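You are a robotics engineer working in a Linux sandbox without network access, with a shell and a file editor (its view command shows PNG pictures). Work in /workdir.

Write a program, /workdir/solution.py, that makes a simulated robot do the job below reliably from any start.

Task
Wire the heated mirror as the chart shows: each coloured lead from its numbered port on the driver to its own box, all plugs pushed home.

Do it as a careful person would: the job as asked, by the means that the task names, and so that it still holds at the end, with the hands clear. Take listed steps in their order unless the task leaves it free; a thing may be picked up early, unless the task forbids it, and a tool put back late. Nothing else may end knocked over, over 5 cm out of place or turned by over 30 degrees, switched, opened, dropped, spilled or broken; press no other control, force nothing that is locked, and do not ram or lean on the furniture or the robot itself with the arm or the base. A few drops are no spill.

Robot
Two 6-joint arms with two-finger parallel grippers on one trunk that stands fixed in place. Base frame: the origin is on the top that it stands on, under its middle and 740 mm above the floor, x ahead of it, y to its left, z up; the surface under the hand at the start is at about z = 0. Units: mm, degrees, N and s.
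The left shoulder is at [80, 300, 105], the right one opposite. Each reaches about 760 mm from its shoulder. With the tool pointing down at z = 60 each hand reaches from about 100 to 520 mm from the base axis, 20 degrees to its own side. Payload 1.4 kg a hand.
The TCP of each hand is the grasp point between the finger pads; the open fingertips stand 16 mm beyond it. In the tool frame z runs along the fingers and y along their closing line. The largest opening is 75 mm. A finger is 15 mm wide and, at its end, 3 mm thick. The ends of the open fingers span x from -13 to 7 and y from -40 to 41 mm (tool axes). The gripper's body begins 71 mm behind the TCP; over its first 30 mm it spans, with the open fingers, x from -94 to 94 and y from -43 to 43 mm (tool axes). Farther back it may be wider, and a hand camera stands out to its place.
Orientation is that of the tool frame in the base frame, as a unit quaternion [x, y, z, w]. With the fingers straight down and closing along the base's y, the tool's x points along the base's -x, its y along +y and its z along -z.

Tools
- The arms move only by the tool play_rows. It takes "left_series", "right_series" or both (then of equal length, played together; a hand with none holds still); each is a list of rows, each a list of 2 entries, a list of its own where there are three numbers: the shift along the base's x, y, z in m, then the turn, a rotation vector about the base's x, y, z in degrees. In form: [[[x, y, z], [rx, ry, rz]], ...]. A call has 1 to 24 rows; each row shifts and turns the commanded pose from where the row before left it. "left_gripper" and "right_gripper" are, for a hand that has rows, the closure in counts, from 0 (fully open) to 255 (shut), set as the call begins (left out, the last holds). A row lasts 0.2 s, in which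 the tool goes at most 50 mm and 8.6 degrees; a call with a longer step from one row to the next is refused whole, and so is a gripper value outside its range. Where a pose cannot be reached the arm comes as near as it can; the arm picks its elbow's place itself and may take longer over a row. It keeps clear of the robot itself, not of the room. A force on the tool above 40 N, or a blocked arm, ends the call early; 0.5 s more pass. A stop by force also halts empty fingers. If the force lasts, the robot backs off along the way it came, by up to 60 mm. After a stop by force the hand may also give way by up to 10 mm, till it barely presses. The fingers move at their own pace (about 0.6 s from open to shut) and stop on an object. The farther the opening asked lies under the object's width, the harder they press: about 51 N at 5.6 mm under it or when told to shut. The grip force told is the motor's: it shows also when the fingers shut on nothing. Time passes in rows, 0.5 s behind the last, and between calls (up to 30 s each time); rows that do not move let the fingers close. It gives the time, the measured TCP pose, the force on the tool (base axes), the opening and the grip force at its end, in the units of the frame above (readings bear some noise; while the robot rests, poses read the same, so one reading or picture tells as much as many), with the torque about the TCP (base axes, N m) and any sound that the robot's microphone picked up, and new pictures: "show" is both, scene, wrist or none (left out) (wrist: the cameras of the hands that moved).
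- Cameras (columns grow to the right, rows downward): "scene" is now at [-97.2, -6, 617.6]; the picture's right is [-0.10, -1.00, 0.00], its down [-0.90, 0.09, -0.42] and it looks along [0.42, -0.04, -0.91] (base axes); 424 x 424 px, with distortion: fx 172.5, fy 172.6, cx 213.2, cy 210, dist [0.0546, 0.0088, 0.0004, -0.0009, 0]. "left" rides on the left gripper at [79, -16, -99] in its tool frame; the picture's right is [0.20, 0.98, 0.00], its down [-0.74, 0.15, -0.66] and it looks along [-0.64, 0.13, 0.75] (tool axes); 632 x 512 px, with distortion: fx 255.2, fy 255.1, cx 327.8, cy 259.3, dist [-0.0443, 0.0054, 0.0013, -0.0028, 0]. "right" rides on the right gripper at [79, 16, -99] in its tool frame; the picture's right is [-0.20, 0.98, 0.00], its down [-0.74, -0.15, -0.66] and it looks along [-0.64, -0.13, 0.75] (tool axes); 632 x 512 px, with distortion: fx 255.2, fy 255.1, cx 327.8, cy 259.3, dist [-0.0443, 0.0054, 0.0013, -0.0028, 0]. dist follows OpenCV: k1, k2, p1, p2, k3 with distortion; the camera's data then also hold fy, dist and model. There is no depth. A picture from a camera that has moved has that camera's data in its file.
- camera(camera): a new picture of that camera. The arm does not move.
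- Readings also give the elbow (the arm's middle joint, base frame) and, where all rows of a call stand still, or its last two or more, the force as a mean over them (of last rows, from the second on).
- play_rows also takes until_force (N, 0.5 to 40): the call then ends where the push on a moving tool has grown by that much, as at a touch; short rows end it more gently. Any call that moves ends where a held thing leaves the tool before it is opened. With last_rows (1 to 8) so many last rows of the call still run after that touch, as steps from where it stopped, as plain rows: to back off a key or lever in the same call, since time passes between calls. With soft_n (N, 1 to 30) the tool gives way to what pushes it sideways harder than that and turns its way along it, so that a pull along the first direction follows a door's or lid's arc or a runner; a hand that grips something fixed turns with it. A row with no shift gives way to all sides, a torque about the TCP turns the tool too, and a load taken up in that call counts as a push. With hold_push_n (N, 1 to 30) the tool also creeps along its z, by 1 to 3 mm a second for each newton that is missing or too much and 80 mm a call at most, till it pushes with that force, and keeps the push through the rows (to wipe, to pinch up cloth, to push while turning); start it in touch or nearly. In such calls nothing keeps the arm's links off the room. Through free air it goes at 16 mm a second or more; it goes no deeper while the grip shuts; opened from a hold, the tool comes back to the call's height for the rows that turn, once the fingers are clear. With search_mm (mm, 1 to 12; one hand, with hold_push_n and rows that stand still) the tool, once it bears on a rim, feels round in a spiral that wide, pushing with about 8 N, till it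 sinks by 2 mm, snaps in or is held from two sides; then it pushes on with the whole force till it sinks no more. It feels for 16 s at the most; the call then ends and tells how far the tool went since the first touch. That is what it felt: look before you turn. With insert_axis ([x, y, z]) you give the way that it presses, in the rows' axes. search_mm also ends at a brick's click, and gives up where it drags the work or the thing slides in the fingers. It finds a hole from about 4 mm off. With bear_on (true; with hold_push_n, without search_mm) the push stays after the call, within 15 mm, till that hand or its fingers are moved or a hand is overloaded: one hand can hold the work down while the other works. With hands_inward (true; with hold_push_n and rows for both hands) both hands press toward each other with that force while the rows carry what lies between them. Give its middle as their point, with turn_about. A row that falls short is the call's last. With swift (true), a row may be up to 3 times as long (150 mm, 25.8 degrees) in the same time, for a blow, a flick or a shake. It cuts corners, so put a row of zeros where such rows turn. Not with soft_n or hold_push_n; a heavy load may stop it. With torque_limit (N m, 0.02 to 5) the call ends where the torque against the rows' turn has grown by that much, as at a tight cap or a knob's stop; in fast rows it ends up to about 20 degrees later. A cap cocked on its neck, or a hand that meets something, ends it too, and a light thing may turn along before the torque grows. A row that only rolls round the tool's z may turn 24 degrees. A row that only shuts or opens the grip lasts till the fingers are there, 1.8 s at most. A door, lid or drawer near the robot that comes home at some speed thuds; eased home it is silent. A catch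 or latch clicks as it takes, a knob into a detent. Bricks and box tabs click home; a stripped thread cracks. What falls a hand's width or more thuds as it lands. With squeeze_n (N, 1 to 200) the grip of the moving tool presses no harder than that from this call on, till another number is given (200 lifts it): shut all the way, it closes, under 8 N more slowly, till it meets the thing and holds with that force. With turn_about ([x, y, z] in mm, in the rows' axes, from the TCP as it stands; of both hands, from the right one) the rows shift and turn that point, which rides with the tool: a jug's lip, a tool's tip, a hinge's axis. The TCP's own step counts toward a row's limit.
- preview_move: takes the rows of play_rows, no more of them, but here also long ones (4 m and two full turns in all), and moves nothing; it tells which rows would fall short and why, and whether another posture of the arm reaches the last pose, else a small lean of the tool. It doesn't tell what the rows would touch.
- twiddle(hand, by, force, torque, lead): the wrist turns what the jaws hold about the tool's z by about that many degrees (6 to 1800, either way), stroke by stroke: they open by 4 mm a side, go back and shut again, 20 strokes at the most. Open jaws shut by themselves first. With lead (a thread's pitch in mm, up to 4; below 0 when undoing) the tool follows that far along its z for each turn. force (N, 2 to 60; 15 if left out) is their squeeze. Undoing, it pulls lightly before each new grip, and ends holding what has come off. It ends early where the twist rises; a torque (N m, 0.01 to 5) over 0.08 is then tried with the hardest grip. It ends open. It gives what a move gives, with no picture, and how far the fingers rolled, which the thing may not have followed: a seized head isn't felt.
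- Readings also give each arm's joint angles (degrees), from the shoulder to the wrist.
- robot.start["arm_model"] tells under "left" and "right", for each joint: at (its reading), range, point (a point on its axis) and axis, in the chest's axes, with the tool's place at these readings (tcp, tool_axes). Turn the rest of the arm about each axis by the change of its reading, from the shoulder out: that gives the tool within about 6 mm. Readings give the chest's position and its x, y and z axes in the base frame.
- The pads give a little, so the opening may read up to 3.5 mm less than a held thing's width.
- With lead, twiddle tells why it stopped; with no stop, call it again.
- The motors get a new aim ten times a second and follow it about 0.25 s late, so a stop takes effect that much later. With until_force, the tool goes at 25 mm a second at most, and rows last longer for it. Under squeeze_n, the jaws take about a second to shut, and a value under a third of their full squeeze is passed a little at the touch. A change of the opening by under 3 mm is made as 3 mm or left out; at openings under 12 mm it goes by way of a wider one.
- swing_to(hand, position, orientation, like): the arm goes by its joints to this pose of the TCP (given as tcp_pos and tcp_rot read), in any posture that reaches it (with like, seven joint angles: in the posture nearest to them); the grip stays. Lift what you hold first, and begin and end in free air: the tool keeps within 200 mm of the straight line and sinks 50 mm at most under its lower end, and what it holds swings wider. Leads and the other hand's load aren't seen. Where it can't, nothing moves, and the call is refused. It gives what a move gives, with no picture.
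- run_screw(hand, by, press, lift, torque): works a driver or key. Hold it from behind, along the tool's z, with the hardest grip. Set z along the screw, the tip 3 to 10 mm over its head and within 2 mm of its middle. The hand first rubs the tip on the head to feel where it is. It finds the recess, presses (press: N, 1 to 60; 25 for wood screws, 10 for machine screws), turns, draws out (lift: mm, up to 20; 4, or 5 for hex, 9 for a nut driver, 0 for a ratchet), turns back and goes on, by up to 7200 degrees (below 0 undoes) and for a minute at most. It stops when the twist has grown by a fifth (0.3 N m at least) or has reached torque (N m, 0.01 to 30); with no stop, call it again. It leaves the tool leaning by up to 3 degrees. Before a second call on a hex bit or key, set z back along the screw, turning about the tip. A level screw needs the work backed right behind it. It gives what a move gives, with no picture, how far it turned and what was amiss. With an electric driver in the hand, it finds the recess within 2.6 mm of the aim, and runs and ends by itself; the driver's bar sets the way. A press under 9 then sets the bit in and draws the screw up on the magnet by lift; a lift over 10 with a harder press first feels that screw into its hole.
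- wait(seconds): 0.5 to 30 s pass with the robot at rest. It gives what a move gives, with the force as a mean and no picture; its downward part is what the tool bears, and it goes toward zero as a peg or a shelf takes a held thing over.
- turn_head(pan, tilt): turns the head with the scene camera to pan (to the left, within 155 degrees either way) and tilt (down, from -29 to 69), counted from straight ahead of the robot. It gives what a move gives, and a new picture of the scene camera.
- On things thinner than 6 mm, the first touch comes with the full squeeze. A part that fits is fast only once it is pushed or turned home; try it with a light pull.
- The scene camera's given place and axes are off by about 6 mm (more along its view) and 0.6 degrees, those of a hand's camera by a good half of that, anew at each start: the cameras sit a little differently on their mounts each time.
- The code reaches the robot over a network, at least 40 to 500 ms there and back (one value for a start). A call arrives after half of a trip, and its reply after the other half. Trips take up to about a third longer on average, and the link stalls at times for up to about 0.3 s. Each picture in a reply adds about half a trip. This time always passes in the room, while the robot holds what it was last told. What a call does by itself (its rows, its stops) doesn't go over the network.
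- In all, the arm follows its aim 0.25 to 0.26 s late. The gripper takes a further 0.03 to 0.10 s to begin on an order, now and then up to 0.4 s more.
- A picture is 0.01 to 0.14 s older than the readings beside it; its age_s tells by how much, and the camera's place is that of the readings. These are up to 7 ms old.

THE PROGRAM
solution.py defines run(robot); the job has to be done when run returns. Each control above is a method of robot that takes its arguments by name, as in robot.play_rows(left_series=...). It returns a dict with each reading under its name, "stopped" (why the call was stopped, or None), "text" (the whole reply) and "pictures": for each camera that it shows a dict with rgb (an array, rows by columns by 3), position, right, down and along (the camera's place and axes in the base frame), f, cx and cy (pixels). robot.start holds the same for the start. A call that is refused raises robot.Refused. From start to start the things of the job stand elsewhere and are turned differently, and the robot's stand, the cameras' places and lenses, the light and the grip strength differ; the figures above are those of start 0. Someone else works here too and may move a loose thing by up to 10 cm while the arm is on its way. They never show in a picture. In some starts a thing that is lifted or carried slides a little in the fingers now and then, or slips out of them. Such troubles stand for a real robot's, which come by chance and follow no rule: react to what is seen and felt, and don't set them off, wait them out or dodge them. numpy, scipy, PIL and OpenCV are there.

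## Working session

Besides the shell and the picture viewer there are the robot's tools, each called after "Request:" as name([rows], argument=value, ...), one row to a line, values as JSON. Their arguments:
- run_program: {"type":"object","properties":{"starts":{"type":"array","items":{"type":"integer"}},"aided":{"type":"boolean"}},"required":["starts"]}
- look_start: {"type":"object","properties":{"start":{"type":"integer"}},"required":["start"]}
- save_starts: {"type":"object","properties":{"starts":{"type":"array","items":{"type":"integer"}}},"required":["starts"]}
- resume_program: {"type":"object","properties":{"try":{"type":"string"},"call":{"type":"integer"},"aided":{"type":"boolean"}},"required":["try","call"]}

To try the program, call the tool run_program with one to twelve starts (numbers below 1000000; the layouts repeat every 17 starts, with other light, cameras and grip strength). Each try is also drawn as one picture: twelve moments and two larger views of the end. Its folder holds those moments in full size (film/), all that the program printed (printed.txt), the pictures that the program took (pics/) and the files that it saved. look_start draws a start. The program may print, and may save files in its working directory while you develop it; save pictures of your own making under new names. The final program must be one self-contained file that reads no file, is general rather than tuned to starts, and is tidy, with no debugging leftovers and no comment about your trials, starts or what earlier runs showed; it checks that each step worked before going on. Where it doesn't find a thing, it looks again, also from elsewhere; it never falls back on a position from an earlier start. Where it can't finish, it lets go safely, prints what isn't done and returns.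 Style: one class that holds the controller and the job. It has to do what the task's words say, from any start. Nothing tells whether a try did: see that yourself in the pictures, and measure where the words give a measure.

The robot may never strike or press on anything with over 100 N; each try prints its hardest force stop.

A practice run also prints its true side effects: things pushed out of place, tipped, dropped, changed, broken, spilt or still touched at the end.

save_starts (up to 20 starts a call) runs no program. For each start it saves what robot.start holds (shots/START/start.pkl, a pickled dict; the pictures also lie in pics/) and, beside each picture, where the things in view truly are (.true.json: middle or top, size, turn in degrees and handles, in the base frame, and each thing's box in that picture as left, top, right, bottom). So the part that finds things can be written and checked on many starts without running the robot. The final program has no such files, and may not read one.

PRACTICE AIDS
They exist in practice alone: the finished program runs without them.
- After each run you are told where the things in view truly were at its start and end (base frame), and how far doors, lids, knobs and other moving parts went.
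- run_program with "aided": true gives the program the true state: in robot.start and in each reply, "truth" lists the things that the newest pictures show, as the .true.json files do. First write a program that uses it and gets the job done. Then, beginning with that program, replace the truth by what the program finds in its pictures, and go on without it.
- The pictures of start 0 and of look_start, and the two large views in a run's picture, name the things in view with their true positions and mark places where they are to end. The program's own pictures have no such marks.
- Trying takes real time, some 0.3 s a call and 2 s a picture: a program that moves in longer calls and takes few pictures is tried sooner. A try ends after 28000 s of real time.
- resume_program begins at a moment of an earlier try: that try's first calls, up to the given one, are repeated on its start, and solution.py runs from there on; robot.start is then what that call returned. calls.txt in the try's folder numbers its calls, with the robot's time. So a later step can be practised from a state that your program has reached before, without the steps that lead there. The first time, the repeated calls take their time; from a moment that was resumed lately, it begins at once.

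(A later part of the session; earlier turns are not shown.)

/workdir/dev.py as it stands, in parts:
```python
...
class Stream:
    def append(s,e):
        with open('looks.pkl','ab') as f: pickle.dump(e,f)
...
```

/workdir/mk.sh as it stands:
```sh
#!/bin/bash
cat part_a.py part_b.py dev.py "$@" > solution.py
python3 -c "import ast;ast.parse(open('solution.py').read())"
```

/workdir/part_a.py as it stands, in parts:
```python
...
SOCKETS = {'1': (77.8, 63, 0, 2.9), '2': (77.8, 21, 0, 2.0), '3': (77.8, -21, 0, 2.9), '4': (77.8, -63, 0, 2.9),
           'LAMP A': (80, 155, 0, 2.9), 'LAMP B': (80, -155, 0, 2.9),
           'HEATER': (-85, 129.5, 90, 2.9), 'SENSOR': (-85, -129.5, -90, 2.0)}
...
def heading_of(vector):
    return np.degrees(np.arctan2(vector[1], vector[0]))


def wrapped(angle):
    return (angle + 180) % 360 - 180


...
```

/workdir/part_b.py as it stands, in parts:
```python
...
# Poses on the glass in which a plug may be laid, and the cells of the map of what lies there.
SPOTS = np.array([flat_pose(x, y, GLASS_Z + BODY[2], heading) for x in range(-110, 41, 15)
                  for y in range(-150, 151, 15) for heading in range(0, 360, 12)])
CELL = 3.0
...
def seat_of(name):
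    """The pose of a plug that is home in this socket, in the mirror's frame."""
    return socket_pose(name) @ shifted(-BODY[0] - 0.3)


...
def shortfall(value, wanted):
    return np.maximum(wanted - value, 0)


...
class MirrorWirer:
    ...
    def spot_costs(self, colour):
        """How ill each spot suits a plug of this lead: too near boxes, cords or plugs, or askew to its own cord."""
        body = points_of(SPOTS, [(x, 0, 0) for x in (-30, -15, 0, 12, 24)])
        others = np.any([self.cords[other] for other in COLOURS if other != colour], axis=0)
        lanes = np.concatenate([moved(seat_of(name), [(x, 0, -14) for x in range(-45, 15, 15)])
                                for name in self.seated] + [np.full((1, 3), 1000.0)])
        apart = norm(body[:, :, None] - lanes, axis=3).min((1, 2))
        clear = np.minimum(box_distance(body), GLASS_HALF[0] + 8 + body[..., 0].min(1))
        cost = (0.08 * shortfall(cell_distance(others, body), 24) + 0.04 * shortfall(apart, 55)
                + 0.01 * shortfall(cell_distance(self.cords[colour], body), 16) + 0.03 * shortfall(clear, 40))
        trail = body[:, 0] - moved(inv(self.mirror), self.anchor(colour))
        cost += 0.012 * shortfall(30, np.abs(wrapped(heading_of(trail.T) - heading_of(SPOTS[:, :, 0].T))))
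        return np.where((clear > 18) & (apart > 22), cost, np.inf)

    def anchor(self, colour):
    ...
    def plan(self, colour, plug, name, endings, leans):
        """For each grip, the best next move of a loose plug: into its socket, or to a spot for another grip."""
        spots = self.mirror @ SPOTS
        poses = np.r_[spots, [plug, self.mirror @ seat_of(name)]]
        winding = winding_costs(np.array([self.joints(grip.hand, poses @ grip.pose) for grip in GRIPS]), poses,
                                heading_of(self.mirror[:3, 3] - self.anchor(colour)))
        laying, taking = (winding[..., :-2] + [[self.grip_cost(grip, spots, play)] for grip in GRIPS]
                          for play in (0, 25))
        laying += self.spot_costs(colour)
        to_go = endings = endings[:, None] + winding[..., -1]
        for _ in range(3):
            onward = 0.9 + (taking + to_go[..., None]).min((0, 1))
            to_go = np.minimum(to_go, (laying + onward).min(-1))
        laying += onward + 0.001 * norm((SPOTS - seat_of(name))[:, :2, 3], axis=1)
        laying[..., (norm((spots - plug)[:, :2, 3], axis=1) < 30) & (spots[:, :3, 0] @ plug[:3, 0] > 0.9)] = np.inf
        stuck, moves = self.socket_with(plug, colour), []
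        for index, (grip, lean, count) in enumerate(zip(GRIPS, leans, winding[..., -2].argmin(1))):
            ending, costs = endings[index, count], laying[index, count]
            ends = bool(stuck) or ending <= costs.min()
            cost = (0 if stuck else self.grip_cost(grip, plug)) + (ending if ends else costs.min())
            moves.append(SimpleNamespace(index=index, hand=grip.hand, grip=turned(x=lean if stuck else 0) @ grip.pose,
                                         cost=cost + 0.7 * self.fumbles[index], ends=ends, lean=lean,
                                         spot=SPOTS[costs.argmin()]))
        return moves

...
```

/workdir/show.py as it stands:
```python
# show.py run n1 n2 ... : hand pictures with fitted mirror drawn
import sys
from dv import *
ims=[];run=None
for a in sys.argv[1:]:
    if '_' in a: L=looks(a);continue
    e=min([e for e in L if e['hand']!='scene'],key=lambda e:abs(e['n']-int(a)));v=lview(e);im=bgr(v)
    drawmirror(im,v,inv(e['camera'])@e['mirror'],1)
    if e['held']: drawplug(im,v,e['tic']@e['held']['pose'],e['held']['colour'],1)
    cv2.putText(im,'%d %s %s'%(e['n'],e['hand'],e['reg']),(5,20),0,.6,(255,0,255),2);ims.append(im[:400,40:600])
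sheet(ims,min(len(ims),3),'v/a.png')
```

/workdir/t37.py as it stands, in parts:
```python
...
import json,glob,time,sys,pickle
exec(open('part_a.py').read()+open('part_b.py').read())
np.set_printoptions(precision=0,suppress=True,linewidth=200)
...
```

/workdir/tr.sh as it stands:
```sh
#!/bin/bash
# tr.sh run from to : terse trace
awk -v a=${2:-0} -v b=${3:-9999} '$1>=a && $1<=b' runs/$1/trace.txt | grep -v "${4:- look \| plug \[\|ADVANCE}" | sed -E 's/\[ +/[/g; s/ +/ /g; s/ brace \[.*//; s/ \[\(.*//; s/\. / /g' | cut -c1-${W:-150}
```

```bash
cd /workdir && python3 - <<'E'
def rep(a,b):
    global s
    assert s.count(a)==1,(s.count(a),a);s=s.replace(a,b)
s=open('part_b.py').read()
rep("laying += onward + 0.001 * norm((SPOTS - seat_of(name))[:, :2, 3], axis=1)","laying += onward")
rep('''heading_of(SPOTS[:, :, 0].T))))
''','''heading_of(SPOTS[:, :, 0].T))))
        cost += 0.002 * shortfall(norm(trail, axis=1), 280)
''')
rep("for x in range(-110, 41, 15)\n","for x in range(-110, 11, 15)\n")
open('part_b.py','w').write(s)
E
./mk.sh; python3 t37.py 0 12 16
```

```text
0 [288. -26. -11.]
   gre || LAMP B from [-111 291 -167]: l2(3.2)[-95 15 -108] l0(1.8)[10 -150 -36] r0(0.5) || 4 from [-88 210 109]: l3(2.3)[-20 150 84] r0(0.5)
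   yel || LAMP A from [40 -345 -165]: r1(2.9)[-80 -60 132] r0(1.8)[10 150 60] l0(0.5) || 1 from [35 -224 -90]: r1(1.6)[-95 -60 -96] l0(0.4)
   blu || SENSOR from [-132 373 -167]: l1(3.3)[-80 -30 -120] r1(2.0) || 2 from [-125 312 96]: l0(0.5)
   red || HEATER from [62 -426 -165]: r1(1.6)[-80 0 144] l3(0.5) || 3 from [24 -299 -74]: r0(0.5)
12 [290.   9.   7.]
   gre || LAMP B from [-6 372 156]: l1(2.9)[-80 -75 -144] l0(1.8)[10 -150 -60] r0(0.5) || 4 from [0 224 95]: l1(1.5)[-20 150 84] r0(0.4)
   yel || LAMP A from [-70 -304 155]: r1(2.9)[-95 -60 120] r0(1.8)[10 150 36] l0(0.5) || 1 from [-54 -218 -103]: r3(2.0)[-80 -75 -144] l0(0.5)
   blu || SENSOR from [27 450 156]: l1(1.6)[-80 -75 -144] r1(0.5) || 2 from [-4 306 78]: l0(0.5)
   red || HEATER from [-105 -380 155]: r1(2.1)[-80 15 132] l1(1.0) || 3 from [-102 -314 -92]: r0(0.5)
16 [280. 130.   3.]
   gre || LAMP B from [18 266 175]: l1(3.2)[-80 -60 -132] l0(2.1)[10 -150 -36] r0(0.6) || 4 from [18 225 93]: l0(0.7)
   yel || LAMP A from [-33 -296 -179]: r1(2.8)[-80 -60 132] l1(1.7)[10 150 72] l0(0.5) || 1 from [-25 -223 -99]: l0(0.4)
   blu || SENSOR from [23 350 175]: l1(1.6)[-80 -75 -144] r3(0.5) || 2 from [11 302 76]: l0(0.3)
   red || HEATER from [-31 -380 -179]: r1(2.6)[-80 0 144] l3(1.5) || 3 from [-39 -312 -83]: l0(0.5)
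```

Request:
run_program(starts=[0,3,4,5,10,12,14,16], aided=true)

```text
start 0: the program ran to its end; ended at 2475 s after 1700 calls; force stops 0; side effects: lm green a is still touched; picture: runs/026_start0/film.png
truly, at the start (base frame, mm): yellow lead middle [384.0, -384.0, 11.0]; yellow plug middle [262.0, -372.0, 15.0], turned -86.0 degrees; yellow plug middle [265.0, -414.0, 15.0], turned -86.0 degrees; blue lead middle [352.0, 390.0, 11.0]; blue plug middle [230.0, 365.0, 15.0], turned -88.0 degrees; red lead middle [390.0, -468.0, 11.0]; red plug middle [268.0, -456.0, 15.0], turned -86.0 degrees; red plug middle [271.0, -498.0, 15.0], turned -86.0 degrees; green lead middle [355.0, 306.0, 11.0]; green plug middle [234.0, 323.0, 15.0], turned -88.0 degrees; green plug middle [235.0, 281.0, 15.0], turned -88.0 degrees; lead board middle [324.0, 347.0, 4.0], turned -88.0 degrees; cable board middle [357.0, -429.0, 4.0], turned -86.0 degrees; wiring chart middle [612.0, 290.0, 133.0], turned -92.0 degrees; heated mirror middle [288.0, -26.0, 27.0], turned -101.0 degrees; folded green t-shirt middle [615.0, -499.0, 10.0], turned -1.0 degrees
truly, at the end (base frame, mm): yellow lead middle [331.0, 29.0, 27.0]; yellow plug middle [381.0, 113.0, 34.0], turned 79.0 degrees; yellow plug middle [362.0, 22.0, 34.0], turned 82.0 degrees; blue lead middle [259.0, -9.0, 40.0]; blue plug middle [294.0, 114.0, 21.0], turned -110.0 degrees; blue plug middle [183.0, -119.0, 33.0], turned -13.0 degrees; red lead middle [284.0, -7.0, 24.0]; red plug middle [227.0, 103.0, 34.0], turned 169.0 degrees; red plug middle [346.0, -60.0, 34.0], turned 81.0 degrees; green lead middle [299.0, -56.0, 29.0]; green plug middle [266.0, -67.0, 22.0], turned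 -128.0 degrees; green plug middle [322.0, -190.0, 34.0], turned 75.0 degrees; heated mirror middle [288.0, -27.0, 27.0], turned -101.0 degrees; lead board middle [324.0, 347.0, 4.0], turned -88.0 degrees; small red t-shirt middle [612.0, -90.0, 22.0], its own corners (two of the hem, then the upper outer ends) [[561.0, -113.0, 3.0], [616.0, -84.0, 2.0], [644.0, -152.0, 1.0], [568.0, 25.0, 2.0]], the middle of its top edge [657.0, -55.0, 2.0], 22% lying open; cable board middle [357.0, -429.0, 4.0], turned -86.0 degrees
Setback: the right arm cannot reach its goal
CRASH         ^^^^^^^^^^^^^^^^^^^^^^^^^^^^^^^^^^^^^^^
RuntimeError: too many setbacks

start 3: the program ran to its end; ended at 1376 s after 780 calls; force stops 1, the hardest at 44 N; side effects: none; picture: runs/026_start3/film.png
truly, at the start (base frame, mm): yellow lead middle [370.0, -549.0, 11.0]; yellow plug middle [247.0, -557.0, 15.0], turned -96.0 degrees; blue lead middle [380.0, 230.0, 11.0]; blue plug middle [262.0, 268.0, 15.0], turned -98.0 degrees; blue plug middle [256.0, 227.0, 15.0], turned -98.0 degrees; red lead middle [360.0, -633.0, 11.0]; red plug middle [242.0, -599.0, 15.0], turned -96.0 degrees; red plug middle [238.0, -640.0, 15.0], turned -96.0 degrees; green lead middle [368.0, 147.0, 11.0]; green plug middle [252.0, 185.0, 15.0], turned -98.0 degrees; green plug middle [246.0, 143.0, 15.0], turned -98.0 degrees; lead board middle [345.0, 193.0, 4.0], turned -98.0 degrees; heated mirror middle [305.0, -188.0, 27.0], turned -79.0 degrees; wiring chart middle [614.0, 146.0, 133.0], turned -87.0 degrees; small red t-shirt middle [612.0, -190.0, 22.0], its own corners (two of the hem, then the upper outer ends) [[561.0, -213.0, 3.0], [616.0, -184.0, 2.0], [644.0,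 -252.0, 1.0], [568.0, -75.0, 2.0]], the middle of its top edge [657.0, -155.0, 2.0], 22% lying open; cable board middle [335.0, -588.0, 4.0], turned -96.0 degrees
truly, at the end (base frame, mm): yellow lead middle [328.0, -109.0, 24.0]; yellow plug middle [340.0, -24.0, 33.0], turned 102.0 degrees; yellow plug middle [355.0, -115.0, 34.0], turned 101.0 degrees; blue lead middle [310.0, -210.0, 21.0]; blue plug middle [364.0, -156.0, 35.0], turned 100.0 degrees; blue plug middle [242.0, -318.0, 34.0], turned 10.0 degrees; red lead middle [273.0, -227.0, 32.0]; red plug middle [200.0, -90.0, 34.0], turned -170.0 degrees; red plug middle [371.0, -198.0, 34.0], turned 101.0 degrees; green lead middle [345.0, -254.0, 21.0]; green plug middle [376.0, -239.0, 34.0], turned 100.0 degrees; green plug middle [396.0, -329.0, 34.0], turned 100.0 degrees; cable board middle [335.0, -588.0, 4.0], turned -96.0 degrees; heated mirror middle [304.0, -188.0, 27.0], turned -80.0 degrees; lead board middle [345.0, 193.0, 4.0], turned -98.0 degrees
All plugs are home.

start 4: the program ran to its end; ended at 958 s after 479 calls; force stops 0; side effects: none; picture: runs/026_start4/film.png
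truly, at the start (base frame, mm): yellow lead middle [378.0, -224.0, 11.0]; yellow plug middle [259.0, -196.0, 15.0], turned -93.0 degrees; yellow plug middle [256.0, -238.0, 15.0], turned -93.0 degrees; blue lead middle [391.0, 544.0, 11.0]; blue plug middle [267.0, 548.0, 15.0], turned -82.0 degrees; blue plug middle [273.0, 506.0, 15.0], turned -82.0 degrees; red lead middle [374.0, -307.0, 11.0]; red plug middle [254.0, -280.0, 15.0], turned -93.0 degrees; red plug middle [252.0, -322.0, 15.0], turned -93.0 degrees; green lead middle [403.0, 461.0, 11.0]; green plug middle [281.0, 465.0, 15.0], turned -82.0 degrees; green plug middle [287.0, 423.0, 15.0], turned -82.0 degrees; cable board middle [346.0, -264.0, 4.0], turned -93.0 degrees; lead board middle [368.0, 498.0, 4.0], turned -82.0 degrees; folded blue t-shirt middle [618.0, -297.0, 31.0], turned 1.0 degrees; folded green t-shirt middle [615.0, -299.0, 10.0], turned -1.0 degrees
truly, at the end (base frame, mm): yellow lead middle [378.0, -224.0, 11.0]; yellow plug middle [259.0, -196.0, 15.0], turned -93.0 degrees; yellow plug middle [256.0, -238.0, 15.0], turned -93.0 degrees; blue lead middle [391.0, 544.0, 11.0]; blue plug middle [267.0, 548.0, 15.0], turned -82.0 degrees; blue plug middle [273.0, 506.0, 15.0], turned -82.0 degrees; red lead middle [374.0, -307.0, 11.0]; red plug middle [254.0, -280.0, 15.0], turned -93.0 degrees; red plug middle [252.0, -322.0, 15.0], turned -93.0 degrees; green lead middle [420.0, 158.0, 34.0]; green plug middle [390.0, 24.0, 34.0], turned 91.0 degrees; cable board middle [346.0, -264.0, 4.0], turned -93.0 degrees; folded blue t-shirt middle [618.0, -297.0, 31.0], turned 1.0 degrees; folded green t-shirt middle [615.0, -299.0, 10.0], turned -1.0 degrees; lead board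 middle [368.0, 498.0, 4.0], turned -82.0 degrees
Setback: no loose green plug was found
Setback: no loose green plug was found
Setback: no loose green plug was found
Setback: no loose green plug was found
Setback: no loose green plug was found
CRASH         ^^^^^^^^^^^^^^^^^^^^^^^^^^^^^^^^^^^^^^^
RuntimeError: too many setbacks

start 5: the program ran to its end; ended at 501 s after 374 calls; force stops 0; side effects: lm yellow a is still touched; picture: runs/026_start5/film.png
truly, at the start (base frame, mm): yellow lead middle [360.0, -579.0, 11.0]; yellow plug middle [238.0, -578.0, 15.0], turned -81.0 degrees; yellow plug middle [244.0, -619.0, 15.0], turned -81.0 degrees; blue lead middle [396.0, 195.0, 11.0]; blue plug middle [282.0, 245.0, 15.0], turned -104.0 degrees; blue plug middle [272.0, 204.0, 15.0], turned -104.0 degrees; red lead middle [374.0, -662.0, 11.0]; red plug middle [251.0, -661.0, 15.0], turned -81.0 degrees; red plug middle [258.0, -702.0, 15.0], turned -81.0 degrees; green lead middle [376.0, 113.0, 11.0]; green plug middle [264.0, 163.0, 15.0], turned -104.0 degrees; green plug middle [254.0, 122.0, 15.0], turned -104.0 degrees; heated mirror middle [300.0, -220.0, 27.0], turned -101.0 degrees; lead board middle [357.0, 161.0, 4.0], turned -104.0 degrees; small red t-shirt middle [612.0, -190.0, 22.0], its own corners (two of the hem, then the upper outer ends) [[561.0, -213.0, 3.0], [616.0, -184.0, 2.0], [644.0, -252.0, 1.0], [568.0, -75.0, 2.0]], the middle of its top edge [657.0, -155.0, 2.0], 22% lying open; wiring chart middle [630.0, 162.0, 133.0], turned -90.0 degrees
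truly, at the end (base frame, mm): yellow lead middle [281.0, -226.0, 20.0]; yellow plug middle [387.0, -79.0, 35.0], turned 80.0 degrees; blue lead middle [396.0, 195.0, 11.0]; blue plug middle [282.0, 245.0, 15.0], turned -104.0 degrees; blue plug middle [272.0, 204.0, 15.0], turned -104.0 degrees; red lead middle [374.0, -662.0, 11.0]; red plug middle [251.0, -661.0, 15.0], turned -81.0 degrees; green lead middle [376.0, 113.0, 11.0]; green plug middle [264.0, 163.0, 15.0], turned -104.0 degrees; green plug middle [254.0, 122.0, 15.0], turned -104.0 degrees; heated mirror middle [300.0, -220.0, 27.0], turned -101.0 degrees; lead board middle [357.0, 161.0, 4.0], turned -104.0 degrees; small red t-shirt middle [612.0, -190.0, 22.0], its own corners (two of the hem, then the upper outer ends) [[561.0, -213.0, 3.0], [616.0, -184.0, 2.0], [644.0, -252.0, 1.0], [568.0, -75.0, 2.0]], the middle of its top edge [657.0, -155.0, 2.0], 22% lying open; wiring chart middle [630.0, 162.0, 133.0], turned -90.0 degrees
Setback: the free hand cannot hold the mirror
Setback: the left hand did not arrive
Setback: the free hand cannot hold the mirror
Setback: the left hand did not arrive
Setback: the free hand cannot hold the mirror
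CRASH         ^^^^^^^^^^^^^^^^^^^^^^^^^^^^^^^^^^^^^^^
RuntimeError: too many setbacks

start 10: the program ran to its end; ended at 320 s after 214 calls; force stops 0; side effects: none; picture: runs/026_start10/film.png
truly, at the start (base frame, mm): yellow lead middle [315.0, -308.0, 11.0]; yellow plug middle [192.0, -306.0, 15.0], turned -81.0 degrees; yellow plug middle [198.0, -347.0, 15.0], turned -81.0 degrees; blue lead middle [318.0, 442.0, 11.0]; blue plug middle [194.0, 447.0, 15.0], turned -83.0 degrees; blue plug middle [199.0, 405.0, 15.0], turned -83.0 degrees; red lead middle [328.0, -391.0, 11.0]; green lead middle [329.0, 359.0, 11.0]; green plug middle [207.0, 364.0, 15.0], turned -83.0 degrees; green plug middle [212.0, 322.0, 15.0], turned -83.0 degrees; lead board middle [294.0, 396.0, 4.0], turned -83.0 degrees; cable board middle [291.0, -354.0, 4.0], turned -81.0 degrees; folded blue t-shirt middle [568.0, -397.0, 31.0], turned 1.0 degrees; folded green t-shirt middle [565.0, -399.0, 10.0], turned -1.0 degrees; wiring chart middle [575.0, 400.0, 133.0], turned -91.0 degrees; heated mirror middle [233.0, -2.0, 27.0], turned -85.0 degrees
truly, at the end (base frame, mm): yellow lead middle [250.0, -45.0, 15.0]; yellow plug middle [229.0, 148.0, 19.0], turned 176.0 degrees; yellow plug middle [175.0, -225.0, 12.0], turned -28.0 degrees; blue lead middle [318.0, 442.0, 11.0]; blue plug middle [194.0, 447.0, 15.0], turned -83.0 degrees; blue plug middle [199.0, 405.0, 15.0], turned -83.0 degrees; red lead middle [328.0, -391.0, 11.0]; red plug middle [205.0, -389.0, 15.0], turned -81.0 degrees; red plug middle [211.0, -430.0, 15.0], turned -81.0 degrees; green lead middle [329.0, 359.0, 11.0]; green plug middle [207.0, 364.0, 15.0], turned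 -83.0 degrees; green plug middle [212.0, 322.0, 15.0], turned -83.0 degrees; cable board middle [291.0, -354.0, 4.0], turned -81.0 degrees; heated mirror middle [233.0, -2.0, 27.0], turned -85.0 degrees; lead board middle [294.0, 396.0, 4.0], turned -83.0 degrees; folded green t-shirt middle [565.0, -399.0, 10.0], turned -1.0 degrees
Setback: the free hand cannot hold the mirror
Setback: the right hand did not arrive
Setback: the right hand did not arrive
Setback: the right hand did not arrive
Setback: the right hand did not arrive
Setback: the right hand did not arrive
Setback: the right hand did not arrive
Setback: the right hand did not arrive
Setback: the right hand did not arrive
Setback: the right hand did not arrive
CRASH         ^^^^^^^^^^^^^^^^^^^^^^^^^^^^^^^^^^^^^^^
RuntimeError: too many setbacks

start 12: the program ran to its end; ended at 2404 s after 1433 calls; force stops 1, the hardest at 40 N; side effects: lm mirror was pushed out of place; kid pile was pushed out of place; picture: runs/026_start12/film.png
truly, at the start (base frame, mm): yellow lead middle [366.0, -359.0, 11.0]; yellow plug middle [258.0, -301.0, 15.0], turned -108.0 degrees; yellow plug middle [245.0, -341.0, 15.0], turned -108.0 degrees; blue lead middle [386.0, 442.0, 11.0]; blue plug middle [275.0, 499.0, 15.0], turned -107.0 degrees; blue plug middle [262.0, 459.0, 15.0], turned -107.0 degrees; red lead middle [340.0, -439.0, 11.0]; red plug middle [232.0, -381.0, 15.0], turned -108.0 degrees; green lead middle [361.0, 362.0, 11.0]; green plug middle [252.0, 418.0, 15.0], turned -107.0 degrees; green plug middle [239.0, 378.0, 15.0], turned -107.0 degrees; lead board middle [344.0, 411.0, 4.0], turned -107.0 degrees; cable board middle [325.0, -390.0, 4.0], turned -108.0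 degrees; folded blue t-shirt middle [618.0, -397.0, 31.0], turned 1.0 degrees; folded green t-shirt middle [615.0, -399.0, 10.0], turned -1.0 degrees; heated mirror middle [290.0, 9.0, 27.0], turned -83.0 degrees
truly, at the end (base frame, mm): yellow lead middle [488.0, -296.0, 29.0]; yellow plug middle [381.0, -142.0, 35.0], turned 146.0 degrees; blue lead middle [481.0, -334.0, 30.0]; blue plug middle [490.0, -219.0, 40.0], turned 144.0 degrees; red lead middle [506.0, -371.0, 30.0]; red plug middle [329.0, -290.0, 37.0], turned -125.0 degrees; red plug middle [587.0, -531.0, 12.0], turned -2.0 degrees; green lead middle [538.0, -302.0, 30.0]; green plug middle [557.0, -269.0, 43.0], turned 144.0 degrees; green plug middle [633.0, -321.0, 45.0], turned 144.0 degrees; lead board middle [344.0, 411.0, 4.0], turned -107.0 degrees
Setback: the left arm cannot reach its goal
Setback: the left arm cannot reach its goal
Setback: the right hand did not arrive
Setback: the right hand did not arrive
Setback: the right hand did not arrive
Setback: the right hand did not arrive
CRASH         ^^^^^^^^^^^^^^^^^^^^^^^^^^^^^^^^^^^^^^^
RuntimeError: too many setbacks

start 14: the program ran to its end; ended at 1601 s after 893 calls; force stops 1, the hardest at 40 N; side effects: none; picture: runs/026_start14/film.png
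truly, at the start (base frame, mm): yellow lead middle [355.0, -545.0, 11.0]; yellow plug middle [235.0, -571.0, 15.0], turned -68.0 degrees; yellow plug middle [251.0, -609.0, 15.0], turned -68.0 degrees; blue lead middle [399.0, 247.0, 11.0]; blue plug middle [276.0, 266.0, 15.0], turned -89.0 degrees; blue plug middle [277.0, 224.0, 15.0], turned -89.0 degrees; red lead middle [386.0, -623.0, 11.0]; red plug middle [266.0, -648.0, 15.0], turned -68.0 degrees; red plug middle [282.0, -687.0, 15.0], turned -68.0 degrees; green lead middle [401.0, 163.0, 11.0]; green plug middle [280.0, 182.0, 15.0], turned -89.0 degrees; green plug middle [281.0, 140.0, 15.0], turned -89.0 degrees; lead board middle [370.0, 205.0, 4.0], turned -89.0 degrees; heated mirror middle [317.0, -199.0, 27.0], turned -87.0 degrees; small red t-shirt middle [612.0, -190.0, 22.0], its own corners (two of the hem, then the upper outer ends) [[561.0, -213.0, 3.0], [616.0, -184.0, 2.0], [644.0, -252.0, 1.0], [568.0, -75.0, 2.0]], the middle of its top edge [657.0, -155.0, 2.0], 22% lying open; wiring chart middle [631.0, 155.0, 133.0], turned -89.0 degrees
truly, at the end (base frame, mm): yellow lead middle [346.0, -118.0, 23.0]; yellow plug middle [374.0, -41.0, 34.0], turned 95.0 degrees; yellow plug middle [378.0, -133.0, 34.0], turned 93.0 degrees; blue lead middle [320.0, -223.0, 22.0]; blue plug middle [379.0, -175.0, 34.0], turned 93.0 degrees; blue plug middle [240.0, -321.0, 34.0], turned 3.0 degrees; red lead middle [305.0, -200.0, 24.0]; red plug middle [226.0, -89.0, 34.0], turned -176.0 degrees; red plug middle [382.0, -217.0, 35.0], turned 93.0 degrees; green lead middle [351.0, -271.0, 22.0]; green plug middle [385.0, -258.0, 34.0], turned 93.0 degrees; green plug middle [392.0, -350.0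, 34.0], turned 93.0 degrees; cable board middle [343.0, -595.0, 4.0], turned -68.0 degrees; lead board middle [370.0, 205.0, 4.0], turned -89.0 degrees; heated mirror middle [318.0, -199.0, 27.0], turned -87.0 degrees
Setback: the free hand cannot hold the mirror
All plugs are home.

start 16: the program ran to its end; ended at 286 s after 110 calls; force stops 0; side effects: none; picture: runs/026_start16/film.png
truly, at the start (base frame, mm): yellow lead middle [385.0, -179.0, 11.0]; yellow plug middle [263.0, -167.0, 15.0], turned -86.0 degrees; yellow plug middle [266.0, -209.0, 15.0], turned -86.0 degrees; blue lead middle [409.0, 498.0, 11.0]; blue plug middle [287.0, 523.0, 15.0], turned -92.0 degrees; blue plug middle [285.0, 481.0, 15.0], turned -92.0 degrees; red lead middle [391.0, -263.0, 11.0]; red plug middle [269.0, -251.0, 15.0], turned -86.0 degrees; red plug middle [272.0, -293.0, 15.0], turned -86.0 degrees; green lead middle [406.0, 414.0, 11.0]; green plug middle [286.0, 439.0, 15.0], turned -92.0 degrees; green plug middle [284.0, 397.0, 15.0], turned -92.0 degrees; cable board middle [358.0, -224.0, 4.0], turned -86.0 degrees; lead board middle [377.0, 457.0, 4.0], turned -92.0 degrees; folded blue t-shirt middle [618.0, -297.0, 31.0], turned 1.0 degrees; folded green t-shirt middle [615.0, -299.0, 10.0], turned -1.0 degrees
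truly, at the end (base frame, mm): yellow lead middle [385.0, -179.0, 11.0]; yellow plug middle [263.0, -167.0, 15.0], turned -86.0 degrees; yellow plug middle [266.0, -209.0, 15.0], turned -86.0 degrees; blue lead middle [409.0, 498.0, 11.0]; blue plug middle [285.0, 481.0, 15.0], turned -92.0 degrees; red lead middle [391.0, -263.0, 11.0]; red plug middle [269.0, -251.0, 15.0], turned -86.0 degrees; red plug middle [272.0, -293.0, 15.0], turned -86.0 degrees; green lead middle [406.0, 414.0, 11.0]; green plug middle [286.0, 439.0, 15.0], turned -92.0 degrees; green plug middle [284.0, 397.0, 15.0], turned -92.0 degrees; lead board middle [377.0, 457.0, 4.0], turned -92.0 degrees; cable board middle [358.0, -224.0, 4.0], turned -86.0 degrees
Given up: the mirror was not found
Not done: no plug is home in 1, 2, 3, 4, LAMP A, LAMP B, HEATER, SENSOR.
```

```bash
cd /workdir
grep -h "END .* real" runs/026*/trace.txt; echo; W=170 ./tr.sh 026_start16 0 60 XXX | head -20; echo; W=170 ./tr.sh 026_start4 0 200 | tail -22
```

```text
1700 2474 END 5 real 3500 s cpu 303
214  320 END 0 real 464 s cpu 36
1433 2404 END 5 real 3760 s cpu 311
893 1601 END 8 real 2505 s cpu 167
110  286 END 0 real 279 s cpu 27
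780 1376 END 8 real 2178 s cpu 155
479  957 END 1 real 1075 s cpu 84
374  493 END 0 real 708 s cpu 68

 8 17 look l 445 0.93 corr [6.3 6.9 0.6 -2.2 1.8 -0.2] F [-0.8, 0.5, -0.6] gap 74.9
 13 31 look r 249 0.57 NOREG corr [0 0 0 0 0 -0.] F [-6.6, -12.0, -5.6] gap 74.9
 15 34 look r 94 0.22 NOREG corr [0 0 0 0 0 0.] F [1.6, 3.0, 0.8] gap 74.9
 17 37 look r 67 0.16 NOREG corr [0 0 -0 -0 0 -0.] F [-7.5, -12.3, -6.6] gap 74.9
 22 51 look l 449 0.92 corr [-0 -0.1 0.3 -0.2 -0.1 0.1] F [-2.0, 1.7, -1.9] gap 74.9
 26 65 look r 241 0.55 NOREG corr [0 0 0 0 0 0.] F [-0.2, -0.4, -0.7] gap 74.9
 28 68 look r 207 0.54 NOREG corr [-0 0 0 -0 0 0.] F [2.5, 2.9, 1.6] gap 74.9
 30 71 look r 203 0.58 NOREG corr [0 -0 0 0 0 0.] F [-2.8, -4.3, -0.7] gap 74.9
 35 86 look l 447 0.93 corr [0.3 0.2 -0.2 0.1 0.2 -0 ] F [3.1, -2.5, 2.3] gap 74.9
 39 100 look r 92 0.19 NOREG corr [0 0 0 0 0 0.] F [-1.8, -2.3, -0.9] gap 74.9
 41 102 look r 90 0.21 NOREG corr [-0 -0 -0 -0 0 -0.] F [2.4, 3.1, 1.4] gap 74.9
 43 105 look r 68 0.16 NOREG corr [0 0 -0 -0 0 -0.] F [-2.1, -4.1, -1.4] gap 74.9
 48 121 look l 445 0.92 corr [-0.3 -0.1 0.1 -0 -0 0 ] F [-0.5, 0.0, 0.0] gap 74.9
 52 135 look r 255 0.58 NOREG corr [-0 0 0 -0 0 0.] F [6.1, 11.0, 4.3] gap 74.9
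 54 137 look r 179 0.48 NOREG corr [0 0 -0 -0 0 0.] F [1.6, 2.7, 0.6] gap 74.9
 56 140 look r 204 0.58 NOREG corr [0 0 0 -0 0 0.] F [-2.2, -2.8, -1.2] gap 74.9

150 262 LAY green left 0 [10 -150 -36.]
153 266 at [-21.5 -2.3 49.2 -0.3 -0.2 -0.5] true [-19.2 -1.5 48.5] 89 held [-0.4 -0.1 0 -1 ] 
155 269 at [-9.6 -1.2 12.2 -0 -0.8 -0.2] true [-7.6 -0.7 11.5] 89 held [0.1 -0 -0.3 -2.1] 
160 277 seek green calls 2 [5.2 -151.3 20.8 -12.9 -64.8]
160 277 endings LAMP B [3.1 inf inf inf 0.9 inf inf inf] [-30 0 0 0 20 0 0 0] calls 0
160 277 plan green LAMP B from [5.2 -151.3 -64.8] [2.6 inf inf inf inf 2.8 inf 3 ] 0 [10 -120 -24.]
162 282 plan green LAMP B from [5.6 -151.7 -61.8] [2.6 inf inf inf inf 2.8 inf 3 ] 0 [10 -120 -24.]
172 296 took left 0 gap 12.0 held [-5 -1.1 1.9 17.1]
172 296 LAY green left 0 [10 -120 -24.]
175 301 at [-24.1 1.6 45.2 -0.1 -0.3 -0.3] true [-20.5 2 43.5] 86 held [-0.3 -0.5 -1 14.7] 
177 303 at [-4.9 1.5 14.6 -0 -1.8 0.5] true [-3.9 1.4 14.5] 86 held [1.4 -0.2 -2 14 ] 
182 313 seek green calls 2 [1.6 -128 21.2 -13.1 -70.7]
182 313 endings LAMP B [3 inf inf inf 0.9 inf inf inf] [-30 0 0 0 20 0 0 0] calls 0
182 313 plan green LAMP B from [1.6 -128 -70.7] [2.6 inf inf inf inf inf inf 3 ] 0 [10 -150 -24.]
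184 318 plan green LAMP B from [2.2 -128.1 -65.8] [2.6 inf inf inf inf 2.8 inf 3 ] 0 [10 -150 -24.]
190 328 took left 0 gap 12.0 held [-1.3 -0.3 0.7 2 ]
190 328 LAY green left 0 [10 -150 -24.]
193 333 at [-20.9 -2.7 50.7 -0.2 0.2 -0.2] true [-19.4 -1.9 48.5] 87 held [-1.2 -0.2 0.7 1.6] 
195 335 at [-12.4 0.3 11.8 0.3 -0.3 0.3] true [-10.7 0.7 11.5] 87 held [-0.6 -0.1 0.2 -0.1] 
200 344 seek green calls 2 [6.7 -154.6 20.5 -12 -60.8]
200 344 endings LAMP B [3.1 inf inf inf 0.9 inf inf inf] [-10 0 0 0 20 0 0 0] calls 0
200 344 plan green LAMP B from [6.7 -154.6 -60.8] [2.6 inf inf inf inf 2.8 inf 3 ] 0 [10 -120 -24.]
```

```bash
cd /workdir && W=190 ./tr.sh 026_start10 0 220 | grep -v "   at " | awk '!(/preview/ && p++>5)' | head -60
```

```text
 16 38 seek yellow calls 2 [-57.2 -301.6 13.9 -0.9 -176.7]
 16 38 endings LAMP A [0.5 inf inf inf 1.7 inf 3.2 inf] [0 0 0 0 30 0 0 0] calls 0
 16 38 plan yellow LAMP A from [-57.2 -301.6 -176.7] [inf inf inf inf inf inf 3.1 inf] 6 [-95 -45 120.]
 18 42 plan yellow LAMP A from [-61.2 -304 -176.4] [inf inf inf inf inf inf 3.1 inf] 6 [-95 -45 120.]
 25 51 took right 6 gap 12.1 held [0.1 0.3 0.6 -3.8]
 25 51 LAY yellow right 6 [-95 -45 120.]
 28 56 at [-15.9 2.2 52.1 -1 2.1 -0.1] true [-15.8 1.6 52.5] 95 held [-0.3 0.3 0.7 0.4] 
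 30 57 at [-11.9 -2.4 13.8 -0.1 3.1 -0 ] true [-11.5 -2.6 13.5] 96 held [-0.2 0.2 2.3 2 ] 
 35 67 seek yellow calls 2 [-85.8 -45.3 18.8 1 122.4]
 35 67 endings LAMP A [0.5 inf inf inf 1.7 inf 3.4 inf] [0 0 0 0 30 0 0 0] calls 0
 35 67 plan yellow LAMP A from [-85.8 -45.3 122.4] [inf 2.2 inf 2.4 1.7 2.9 3.1 inf] 4 END lean 30
 37 73 plan yellow LAMP A from [-86 -45.2 121.4] [inf 2.2 2.6 2.4 1.7 inf 3.1 inf] 4 END lean 30
 45 82 took right 4 gap 12.1 held [-0.3 -0 0.8 1.4]
 45 82 INSERT yellow right 4 LAMP A lean 30 mirror [236.9 0.6 5.5]
 49 89 at [-33.2 -3 37.5 29.7 -0.6 0.9] true [-31.3 -2.4 36 ] 89 held [-0.5 0.2 1.2 0.6] 
 51 91 at [-30.6 1.3 4.8 30 -0.2 -0 ] true [-28.9 1.4 3 ] 89 held [0 -0 0.9 -2.5] 
 53 93 at [-23.4 -1.2 -1.3 29.8 -1.2 -1.2] true [-21.1 -1.3 -3 ] 89 held [-0.6 0.1 1.3 -2.1] 
 55 94 at [-14.6 0.3 1.4 30.3 -2.4 -2.2] true [-12.9 1 0 ] 89 held [0.2 0 0.9 -2.2] 
 57 96 at [-12.2 1.3 0.9 30.3 -2 -1.9] true [-9.8 1.7 -1 ] 89 held [-0.7 0.2 1.5 -1.1] 
 59 98 preview left hand would fall short: (row 11: the arm would meet the other arm; short by 31.0 mm and 9.0 degrees; no cl
 60 98 preview left hand would fall short: (row 11: the arm would meet the other arm; short by 25.0 mm and 6.0 degrees; no cl
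 61 98 preview left hand would fall short: (row 11: the arm would meet the other arm; short by 30.0 mm and 8.0 degrees; no cl
 62 98 preview left hand would fall short: (row 11: the arm would meet the other arm; short by 35.0 mm and 11.0 degrees; no c
 63 98 preview left hand would fall short: (row 11: the arm would meet the other arm; short by 41.0 mm and 11.0 degrees; no c
 64 98 preview left hand would fall short: (row 11: the arm would meet the other arm; short by 36.0 mm and 12.0 degrees; no c
103 98 SETBACK the free hand cannot hold the mirror
104 110 LAY yellow right 4 [10 150 36.]
107 114 at [-18.6 2.7 52.4 0.6 -0.5 0.2] true [-17.3 2.7 51.5] 87 held [0.1 0 0.8 1.4] 
109 116 at [-11.8 0 10.7 -0 0.9 0 ] true [-10.1 0.4 10.5] 86 held [-0.9 0.3 1.4 2 ] 
116 134 seek yellow calls 2 [9.5 152.1 19.9 -1.7 77.8]
116 134 endings LAMP A [0.5 inf inf inf 2.2 inf 3.5 inf] [0 0 0 0 30 0 30 0] calls 0
116 134 plan yellow LAMP A from [9.5 152.1 77.8] [inf 2.3 2.6 2.5 2.1 inf inf inf] 4 [10 150 36.]
120 151 plan yellow LAMP A from [9 152 77.3] [inf 2.3 2.6 2.5 2.1 inf inf inf] 4 [10 150 36.]
126 159 took right 4 gap 12.1 held [-0.5 0 0.5 0.3]
126 159 LAY yellow right 4 [10 150 36.]
129 162 at [-21.1 2.5 47.7 0.4 0.6 0.3] true [-20.2 2.6 47.5] 89 held [0.2 0.1 -0 2.2] 
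131 164 at [-11.9 -0.2 13.3 0.3 1.1 -0.4] true [-10.1 0.4 12.5] 89 held [-0.5 0.3 0.5 2.5] 
138 182 seek yellow calls 4 [8.9 150.5 19.9 0.2 79.3]
138 182 endings LAMP A [0.5 inf inf inf 2.2 inf 3.4 inf] [0 0 0 0 30 0 30 0] calls 0
138 182 plan yellow LAMP A from [8.9 150.5 79.3] [inf 2.3 2.6 2.5 2.1 inf inf inf] 4 [10 150 36.]
142 199 plan yellow LAMP A from [8.1 150.7 79.2] [inf 2.3 2.6 2.5 2.1 inf inf inf] 4 [10 150 36.]
148 206 took right 4 gap 12.1 held [0.4 -0.1 -0.2 -1.8]
148 206 LAY yellow right 4 [10 150 36.]
151 210 at [-19.9 5.6 54.7 0.4 0.2 0.4] true [-18.3 6.2 54.5] 90 held [0.6 -0.1 -0.6 0.7] 
153 212 at [-11.2 -1.5 10.7 0 1.1 -0.3] true [-10 -1 10.5] 90 held [0.4 0.2 -0.5 0.5] 
160 230 seek yellow calls 4 [8.7 151.2 21.1 -3.9 80.8]
160 230 endings LAMP A [0.5 inf inf inf 2.2 inf 3.3 inf] [0 0 0 0 30 0 30 0] calls 0
160 230 plan yellow LAMP A from [8.7 151.2 80.8] [inf 2.3 2.6 2.5 2.1 inf inf inf] 4 [10 150 36.]
164 247 plan yellow LAMP A from [7.2 151 79.6] [inf 2.3 2.6 2.5 2.1 inf inf inf] 4 [10 150 36.]
172 256 took right 4 gap 12.1 held [-1.2 0.1 0.9 -0.4]
172 256 LAY yellow right 4 [10 150 36.]
175 260 at [-22.3 -0.4 50.7 0.6 0.8 0.6] true [-21.4 -0.4 50.5] 89 held [-0.5 0.1 0.3 2.1] 
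177 262 at [-13 0.3 10.6 0.3 0.6 -0 ] true [-12.3 1 10.5] 90 held [-1.1 0.3 0.6 1.4] 
188 291 seek yellow calls 8 [-73.7 -221.1 9.6 6.9 -111.5]
188 291 endings LAMP A [0.5 inf inf inf 2.2 inf 3.4 inf] [0 0 0 0 30 0 30 0] calls 0
188 291 plan yellow LAMP A from [-73.7 -221.1 -111.5] [inf inf inf inf inf 4.4 inf 4.3] 7 [-80 -30 144.]
190 296 plan yellow LAMP A from [-77.5 -222.1 -110 ] [inf inf inf inf inf 4.1 4.8 4.4] 5 [-80 -30 132.]
199 307 TEXT ["right hand out of reach, approached as far as the arm can: row 3 (row 3: the arm would meet the robot's body; short by 11.0 mm and 0.0 degrees)"]
199 307 took right 7 gap 12.1 held [0.2 -0.2 -0.6 -1 ]
199 307 LAY yellow right 7 [-80 -30 144.]
```

```bash
cd /workdir && cat > t38.py <<'E'
import re,glob,sys,numpy as np
from part_a import wrapped,heading_of,SOCKETS
np.set_printoptions(precision=0,suppress=True,linewidth=220)
def nums(s): return np.array([float(x) for x in re.findall(r'-?\d+\.?\d*',s)])
R=[]
for f in sorted(glob.glob('runs/%s*/trace.txt'%sys.argv[1])):
    lay=None;org={};seat={};cur=None
    for l in open(f):
        w=l.split()
        m=re.search(r'seek (\w+) calls \d+ \[(.*?)\]',l)
        if m:
            c=m.group(1);p=nums(m.group(2))[[0,1,4]];org.setdefault(c,p)
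            if lay and lay[0]==c and np.hypot(*(p-lay[1])[:2])<60:
                a=seat.get(c,org[c][:2]-160*np.array([np.cos(np.radians(org[c][2])),np.sin(np.radians(org[c][2]))]))
                s=lay[1];tail=s[:2]-30*np.array([np.cos(np.radians(s[2])),np.sin(np.radians(s[2]))]);away=heading_of(tail-a)
                R.append((c in seat,wrapped(s[2]-away),wrapped(p[2]-away),f[14:16].strip('/'),c[:3],lay[2].round(),s,(p-s)[:2],np.hypot(*(tail-a))))
            lay=None;cur=p
        if ' LAY ' in l: lay=(w[3],nums(re.search(r'\[(.*?)\]',l).group(1)),cur)
        if ' INSERT ' in l: ic=w[3]
        if ' SEATED ' in l:
            n=re.search(r'SEATED (.*?) \[',l).group(1);x,y,h,_=SOCKETS[n];seat[ic]=np.array([x-45*np.cos(np.radians(h)),y-45*np.sin(np.radians(h))])
seen=set()
for r in sorted(R,key=lambda r:(r[0],abs(r[1]))):
    k=(r[3],r[4],tuple(r[6]))
    if k in seen: continue
    seen.add(k);print(re.sub(' +',' ','%d laid %4.0f got %4.0f | s%s %s from %s to %s d%s len %.0f'%r).replace('. ',' ').replace('.]',']').replace('[ ','['))
E
python3 t38.py 026
```

```text
0 laid 0 got -1 | s0 blu from [-134 374 -166] to [-95 60 -108] d[1 -4] len 342
0 laid -0 got 1 | s12 red from [-111 -382 156] to [-95 -60 108] d[-1 2] len 380
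0 laid -6 got -12 | s0 yel from [36 -347 -164] to [-80 -60 132] d[2 -1] len 334
0 laid -8 got -19 | s5 yel from [5 -365 -162] to [-95 15 120] d[2 -5] len 386
0 laid -9 got -6 | s3 red from [-135 -395 167] to [-95 30 96] d[0 3] len 446
0 laid -9 got 9 | s12 yel from [-89 -303 156] to [-95 -60 108] d[0 -3] len 314
0 laid -10 got -7 | s10 yel from [-57 -302 -177] to [-95 -45 120] d[9 -0] len 287
0 laid -10 got -9 | s0 red from [54 -435 -164] to [-50 -75 120] d[4 -8] len 378
0 laid 14 got -12 | s3 yel from [-118 -312 163] to [-5 120 108] d[-0 -6] len 450
0 laid 17 got 22 | s3 gre from [3 335 160] to [-20 -150 -96] d[1 1] len 436
0 laid -17 got -15 | s14 red from [-75 -448 -161] to [-95 30 96] d[2 -2] len 429
0 laid 17 got 8 | s4 gre from [-34 244 -173] to [-95 -60 -108] d[3 5] len 363
0 laid -21 got -19 | s14 yel from [-103 -369 -160] to [-95 -15 96] d[1 -0] len 302
0 laid -24 got 14 | s12 red from [-96 -58 110] to [-95 0 84] d[-10 11] len 439
0 laid 25 got -10 | s12 blu from [-46 238 42] to [-35 45 -120] d[1 4] len 676
0 laid -26 got 3 | s14 blu from [-17 426 176] to [-80 30 -144] d[3 4] len 418
0 laid -27 got -12 | s12 gre from [-17 371 156] to [-80 -75 -144] d[2 4] len 408
0 laid -27 got 3 | s0 gre from [-121 292 -167] to [-80 -60 -132] d[-0 7] len 378
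0 laid 28 got 22 | s14 gre from [-15 340 178] to [-20 -120 -84] d[1 7] len 455
0 laid -29 got -18 | s0 red from [-46 -83 121] to [-95 60 96] d[-6 -6] len 517
0 laid -30 got -1 | s3 blu from [30 413 161] to [-80 30 -156] d[4 3] len 396
0 laid 39 got 42 | s14 blu from [-77 34 -115] to [-35 -90 -72] d[-4 -7] len 512
0 laid 60 got 17 | s0 gre from [53 -87 -74] to [10 -150 -36] d[-2 4] len 463
0 laid -62 got -22 | s12 yel from [-95 -63 126] to [10 150 36] d[-4 -3] len 505
0 laid -62 got -20 | s12 yel from [6 149 78] to [10 135 36] d[-4 -0] len 491
0 laid -63 got -19 | s12 yel from [7 149 77] to [10 120 36] d[-3 1] len 476
0 laid 67 got 45 | s12 gre from [-38 -61 -88] to [-5 -45 -48] d[-5 -5] len 363
0 laid -69 got -28 | s10 yel from [-86 -45 122] to [10 150 36] d[-0 2] len 441
0 laid 73 got 44 | s4 gre from [9 -126 -62] to [10 -150 -36] d[-5 -1] len 420
0 laid -74 got -38 | s14 yel from [66 150 21] to [10 150 24] d[6 11] len 456
0 laid -75 got -31 | s5 yel from [65 150 24] to [10 150 36] d[-8 -5] len 479
0 laid -75 got -41 | s0 yel from [-78 -61 127] to [-5 45 48] d[-2 -3] len 391
0 laid -76 got -35 | s0 yel from [-7 42 82] to [-35 75 48] d[-4 -2] len 433
0 laid 82 got 31 | s12 gre from [-78 -71 -129] to [-35 -60 -36] d[-3 -1] len 396
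0 laid 85 got 33 | s4 gre from [-92 -55 -117] to [10 -150 -24] d[-1 -7] len 426
0 laid 86 got 31 | s4 gre from [9 -157 -76] to [10 -135 -24] d[-6 -8] len 412
0 laid 87 got 48 | s4 gre from [11 -156 -63] to [10 -120 -24] d[-1 -6] len 398
1 laid -17 got -22 | s14 blu from [38 28 -12] to [-35 90 60] d[2 2] len 153
1 laid -21 got -17 | s3 blu from [10 305 76] to [-50 75 60] d[-8 9] len 135
1 laid -24 got 30 | s0 gre from [-88 216 131] to [-35 -60 108] d[-7 10] len 90
1 laid 28 got 3 | s0 yel from [18 -223 -91] to [-95 -60 -96] d[-17 -8] len 224
1 laid -28 got -5 | s12 gre from [17 222 95] to [-95 60 96] d[-16 8] len 224
1 laid -55 got -21 | s12 blu from [104 245 46] to [-35 45 24] d[-0 46] len 119
```

```bash
cd /workdir && W=130 ./tr.sh 026_start4 200 330 | grep -v "   at \|endings\| plan " | head -30; python3 show.py 026_start4 160 270 300 026_start16 13 15 026_start10 188
```

```text
200 344 seek green calls 2 [6.7 -154.6 20.5 -12 -60.8]
212 375 took right 4 gap 12.3 held [-0.9 -0 2.3 0.3]
212 375 INSERT green right 4 LAMP B lean 20 mirror [335.4 163.6 -0.3]
215 381 at [-33.9 -1.1 35.3 20 0.5 1.1] true [-33.4 -0.6 35 ] 88 held [0 -0.2 1.5 1.4] 
217 383 at [-30.4 -0.4 8.6 20.4 -1 0.2] true [-30.4 0.4 9 ] 89 held [1.1 -0.4 1 -0.5] 
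219 385 at [-24.5 0.1 -2.5 19.7 0.1 -0.2] true [-24.4 1.3 -2 ] 88 held [0.9 -0.4 1.1 0.1] 
221 388 at [-14.8 0.4 2 19.9 -0.2 -0.6] true [-15.4 1.1 3 ] 89 held [1.8 -0.5 0.5 -0.6] 
223 390 at [-12.2 0 1 19.9 -0.4 -0.7] true [-12.4 1 2 ] 89 held [2.2 -0.7 0.3 -1.1] 
228 402 braced left [-110.4 -41.3 12.2] tilt 0 calls 4
230 408 push 14 
231 408 at [-2.6 -0.6 0.6 20.5 -0 -0.5] true [-3.4 0.9 2 ] 88 held [1.9 -0.6 0.4 -0.7] 
233 416 HEARD snap
233 416 push 19 snap
233 416 SEATED LAMP B [335.9 164.1 -0.3]
285 532 SETBACK no loose green plug was found
```

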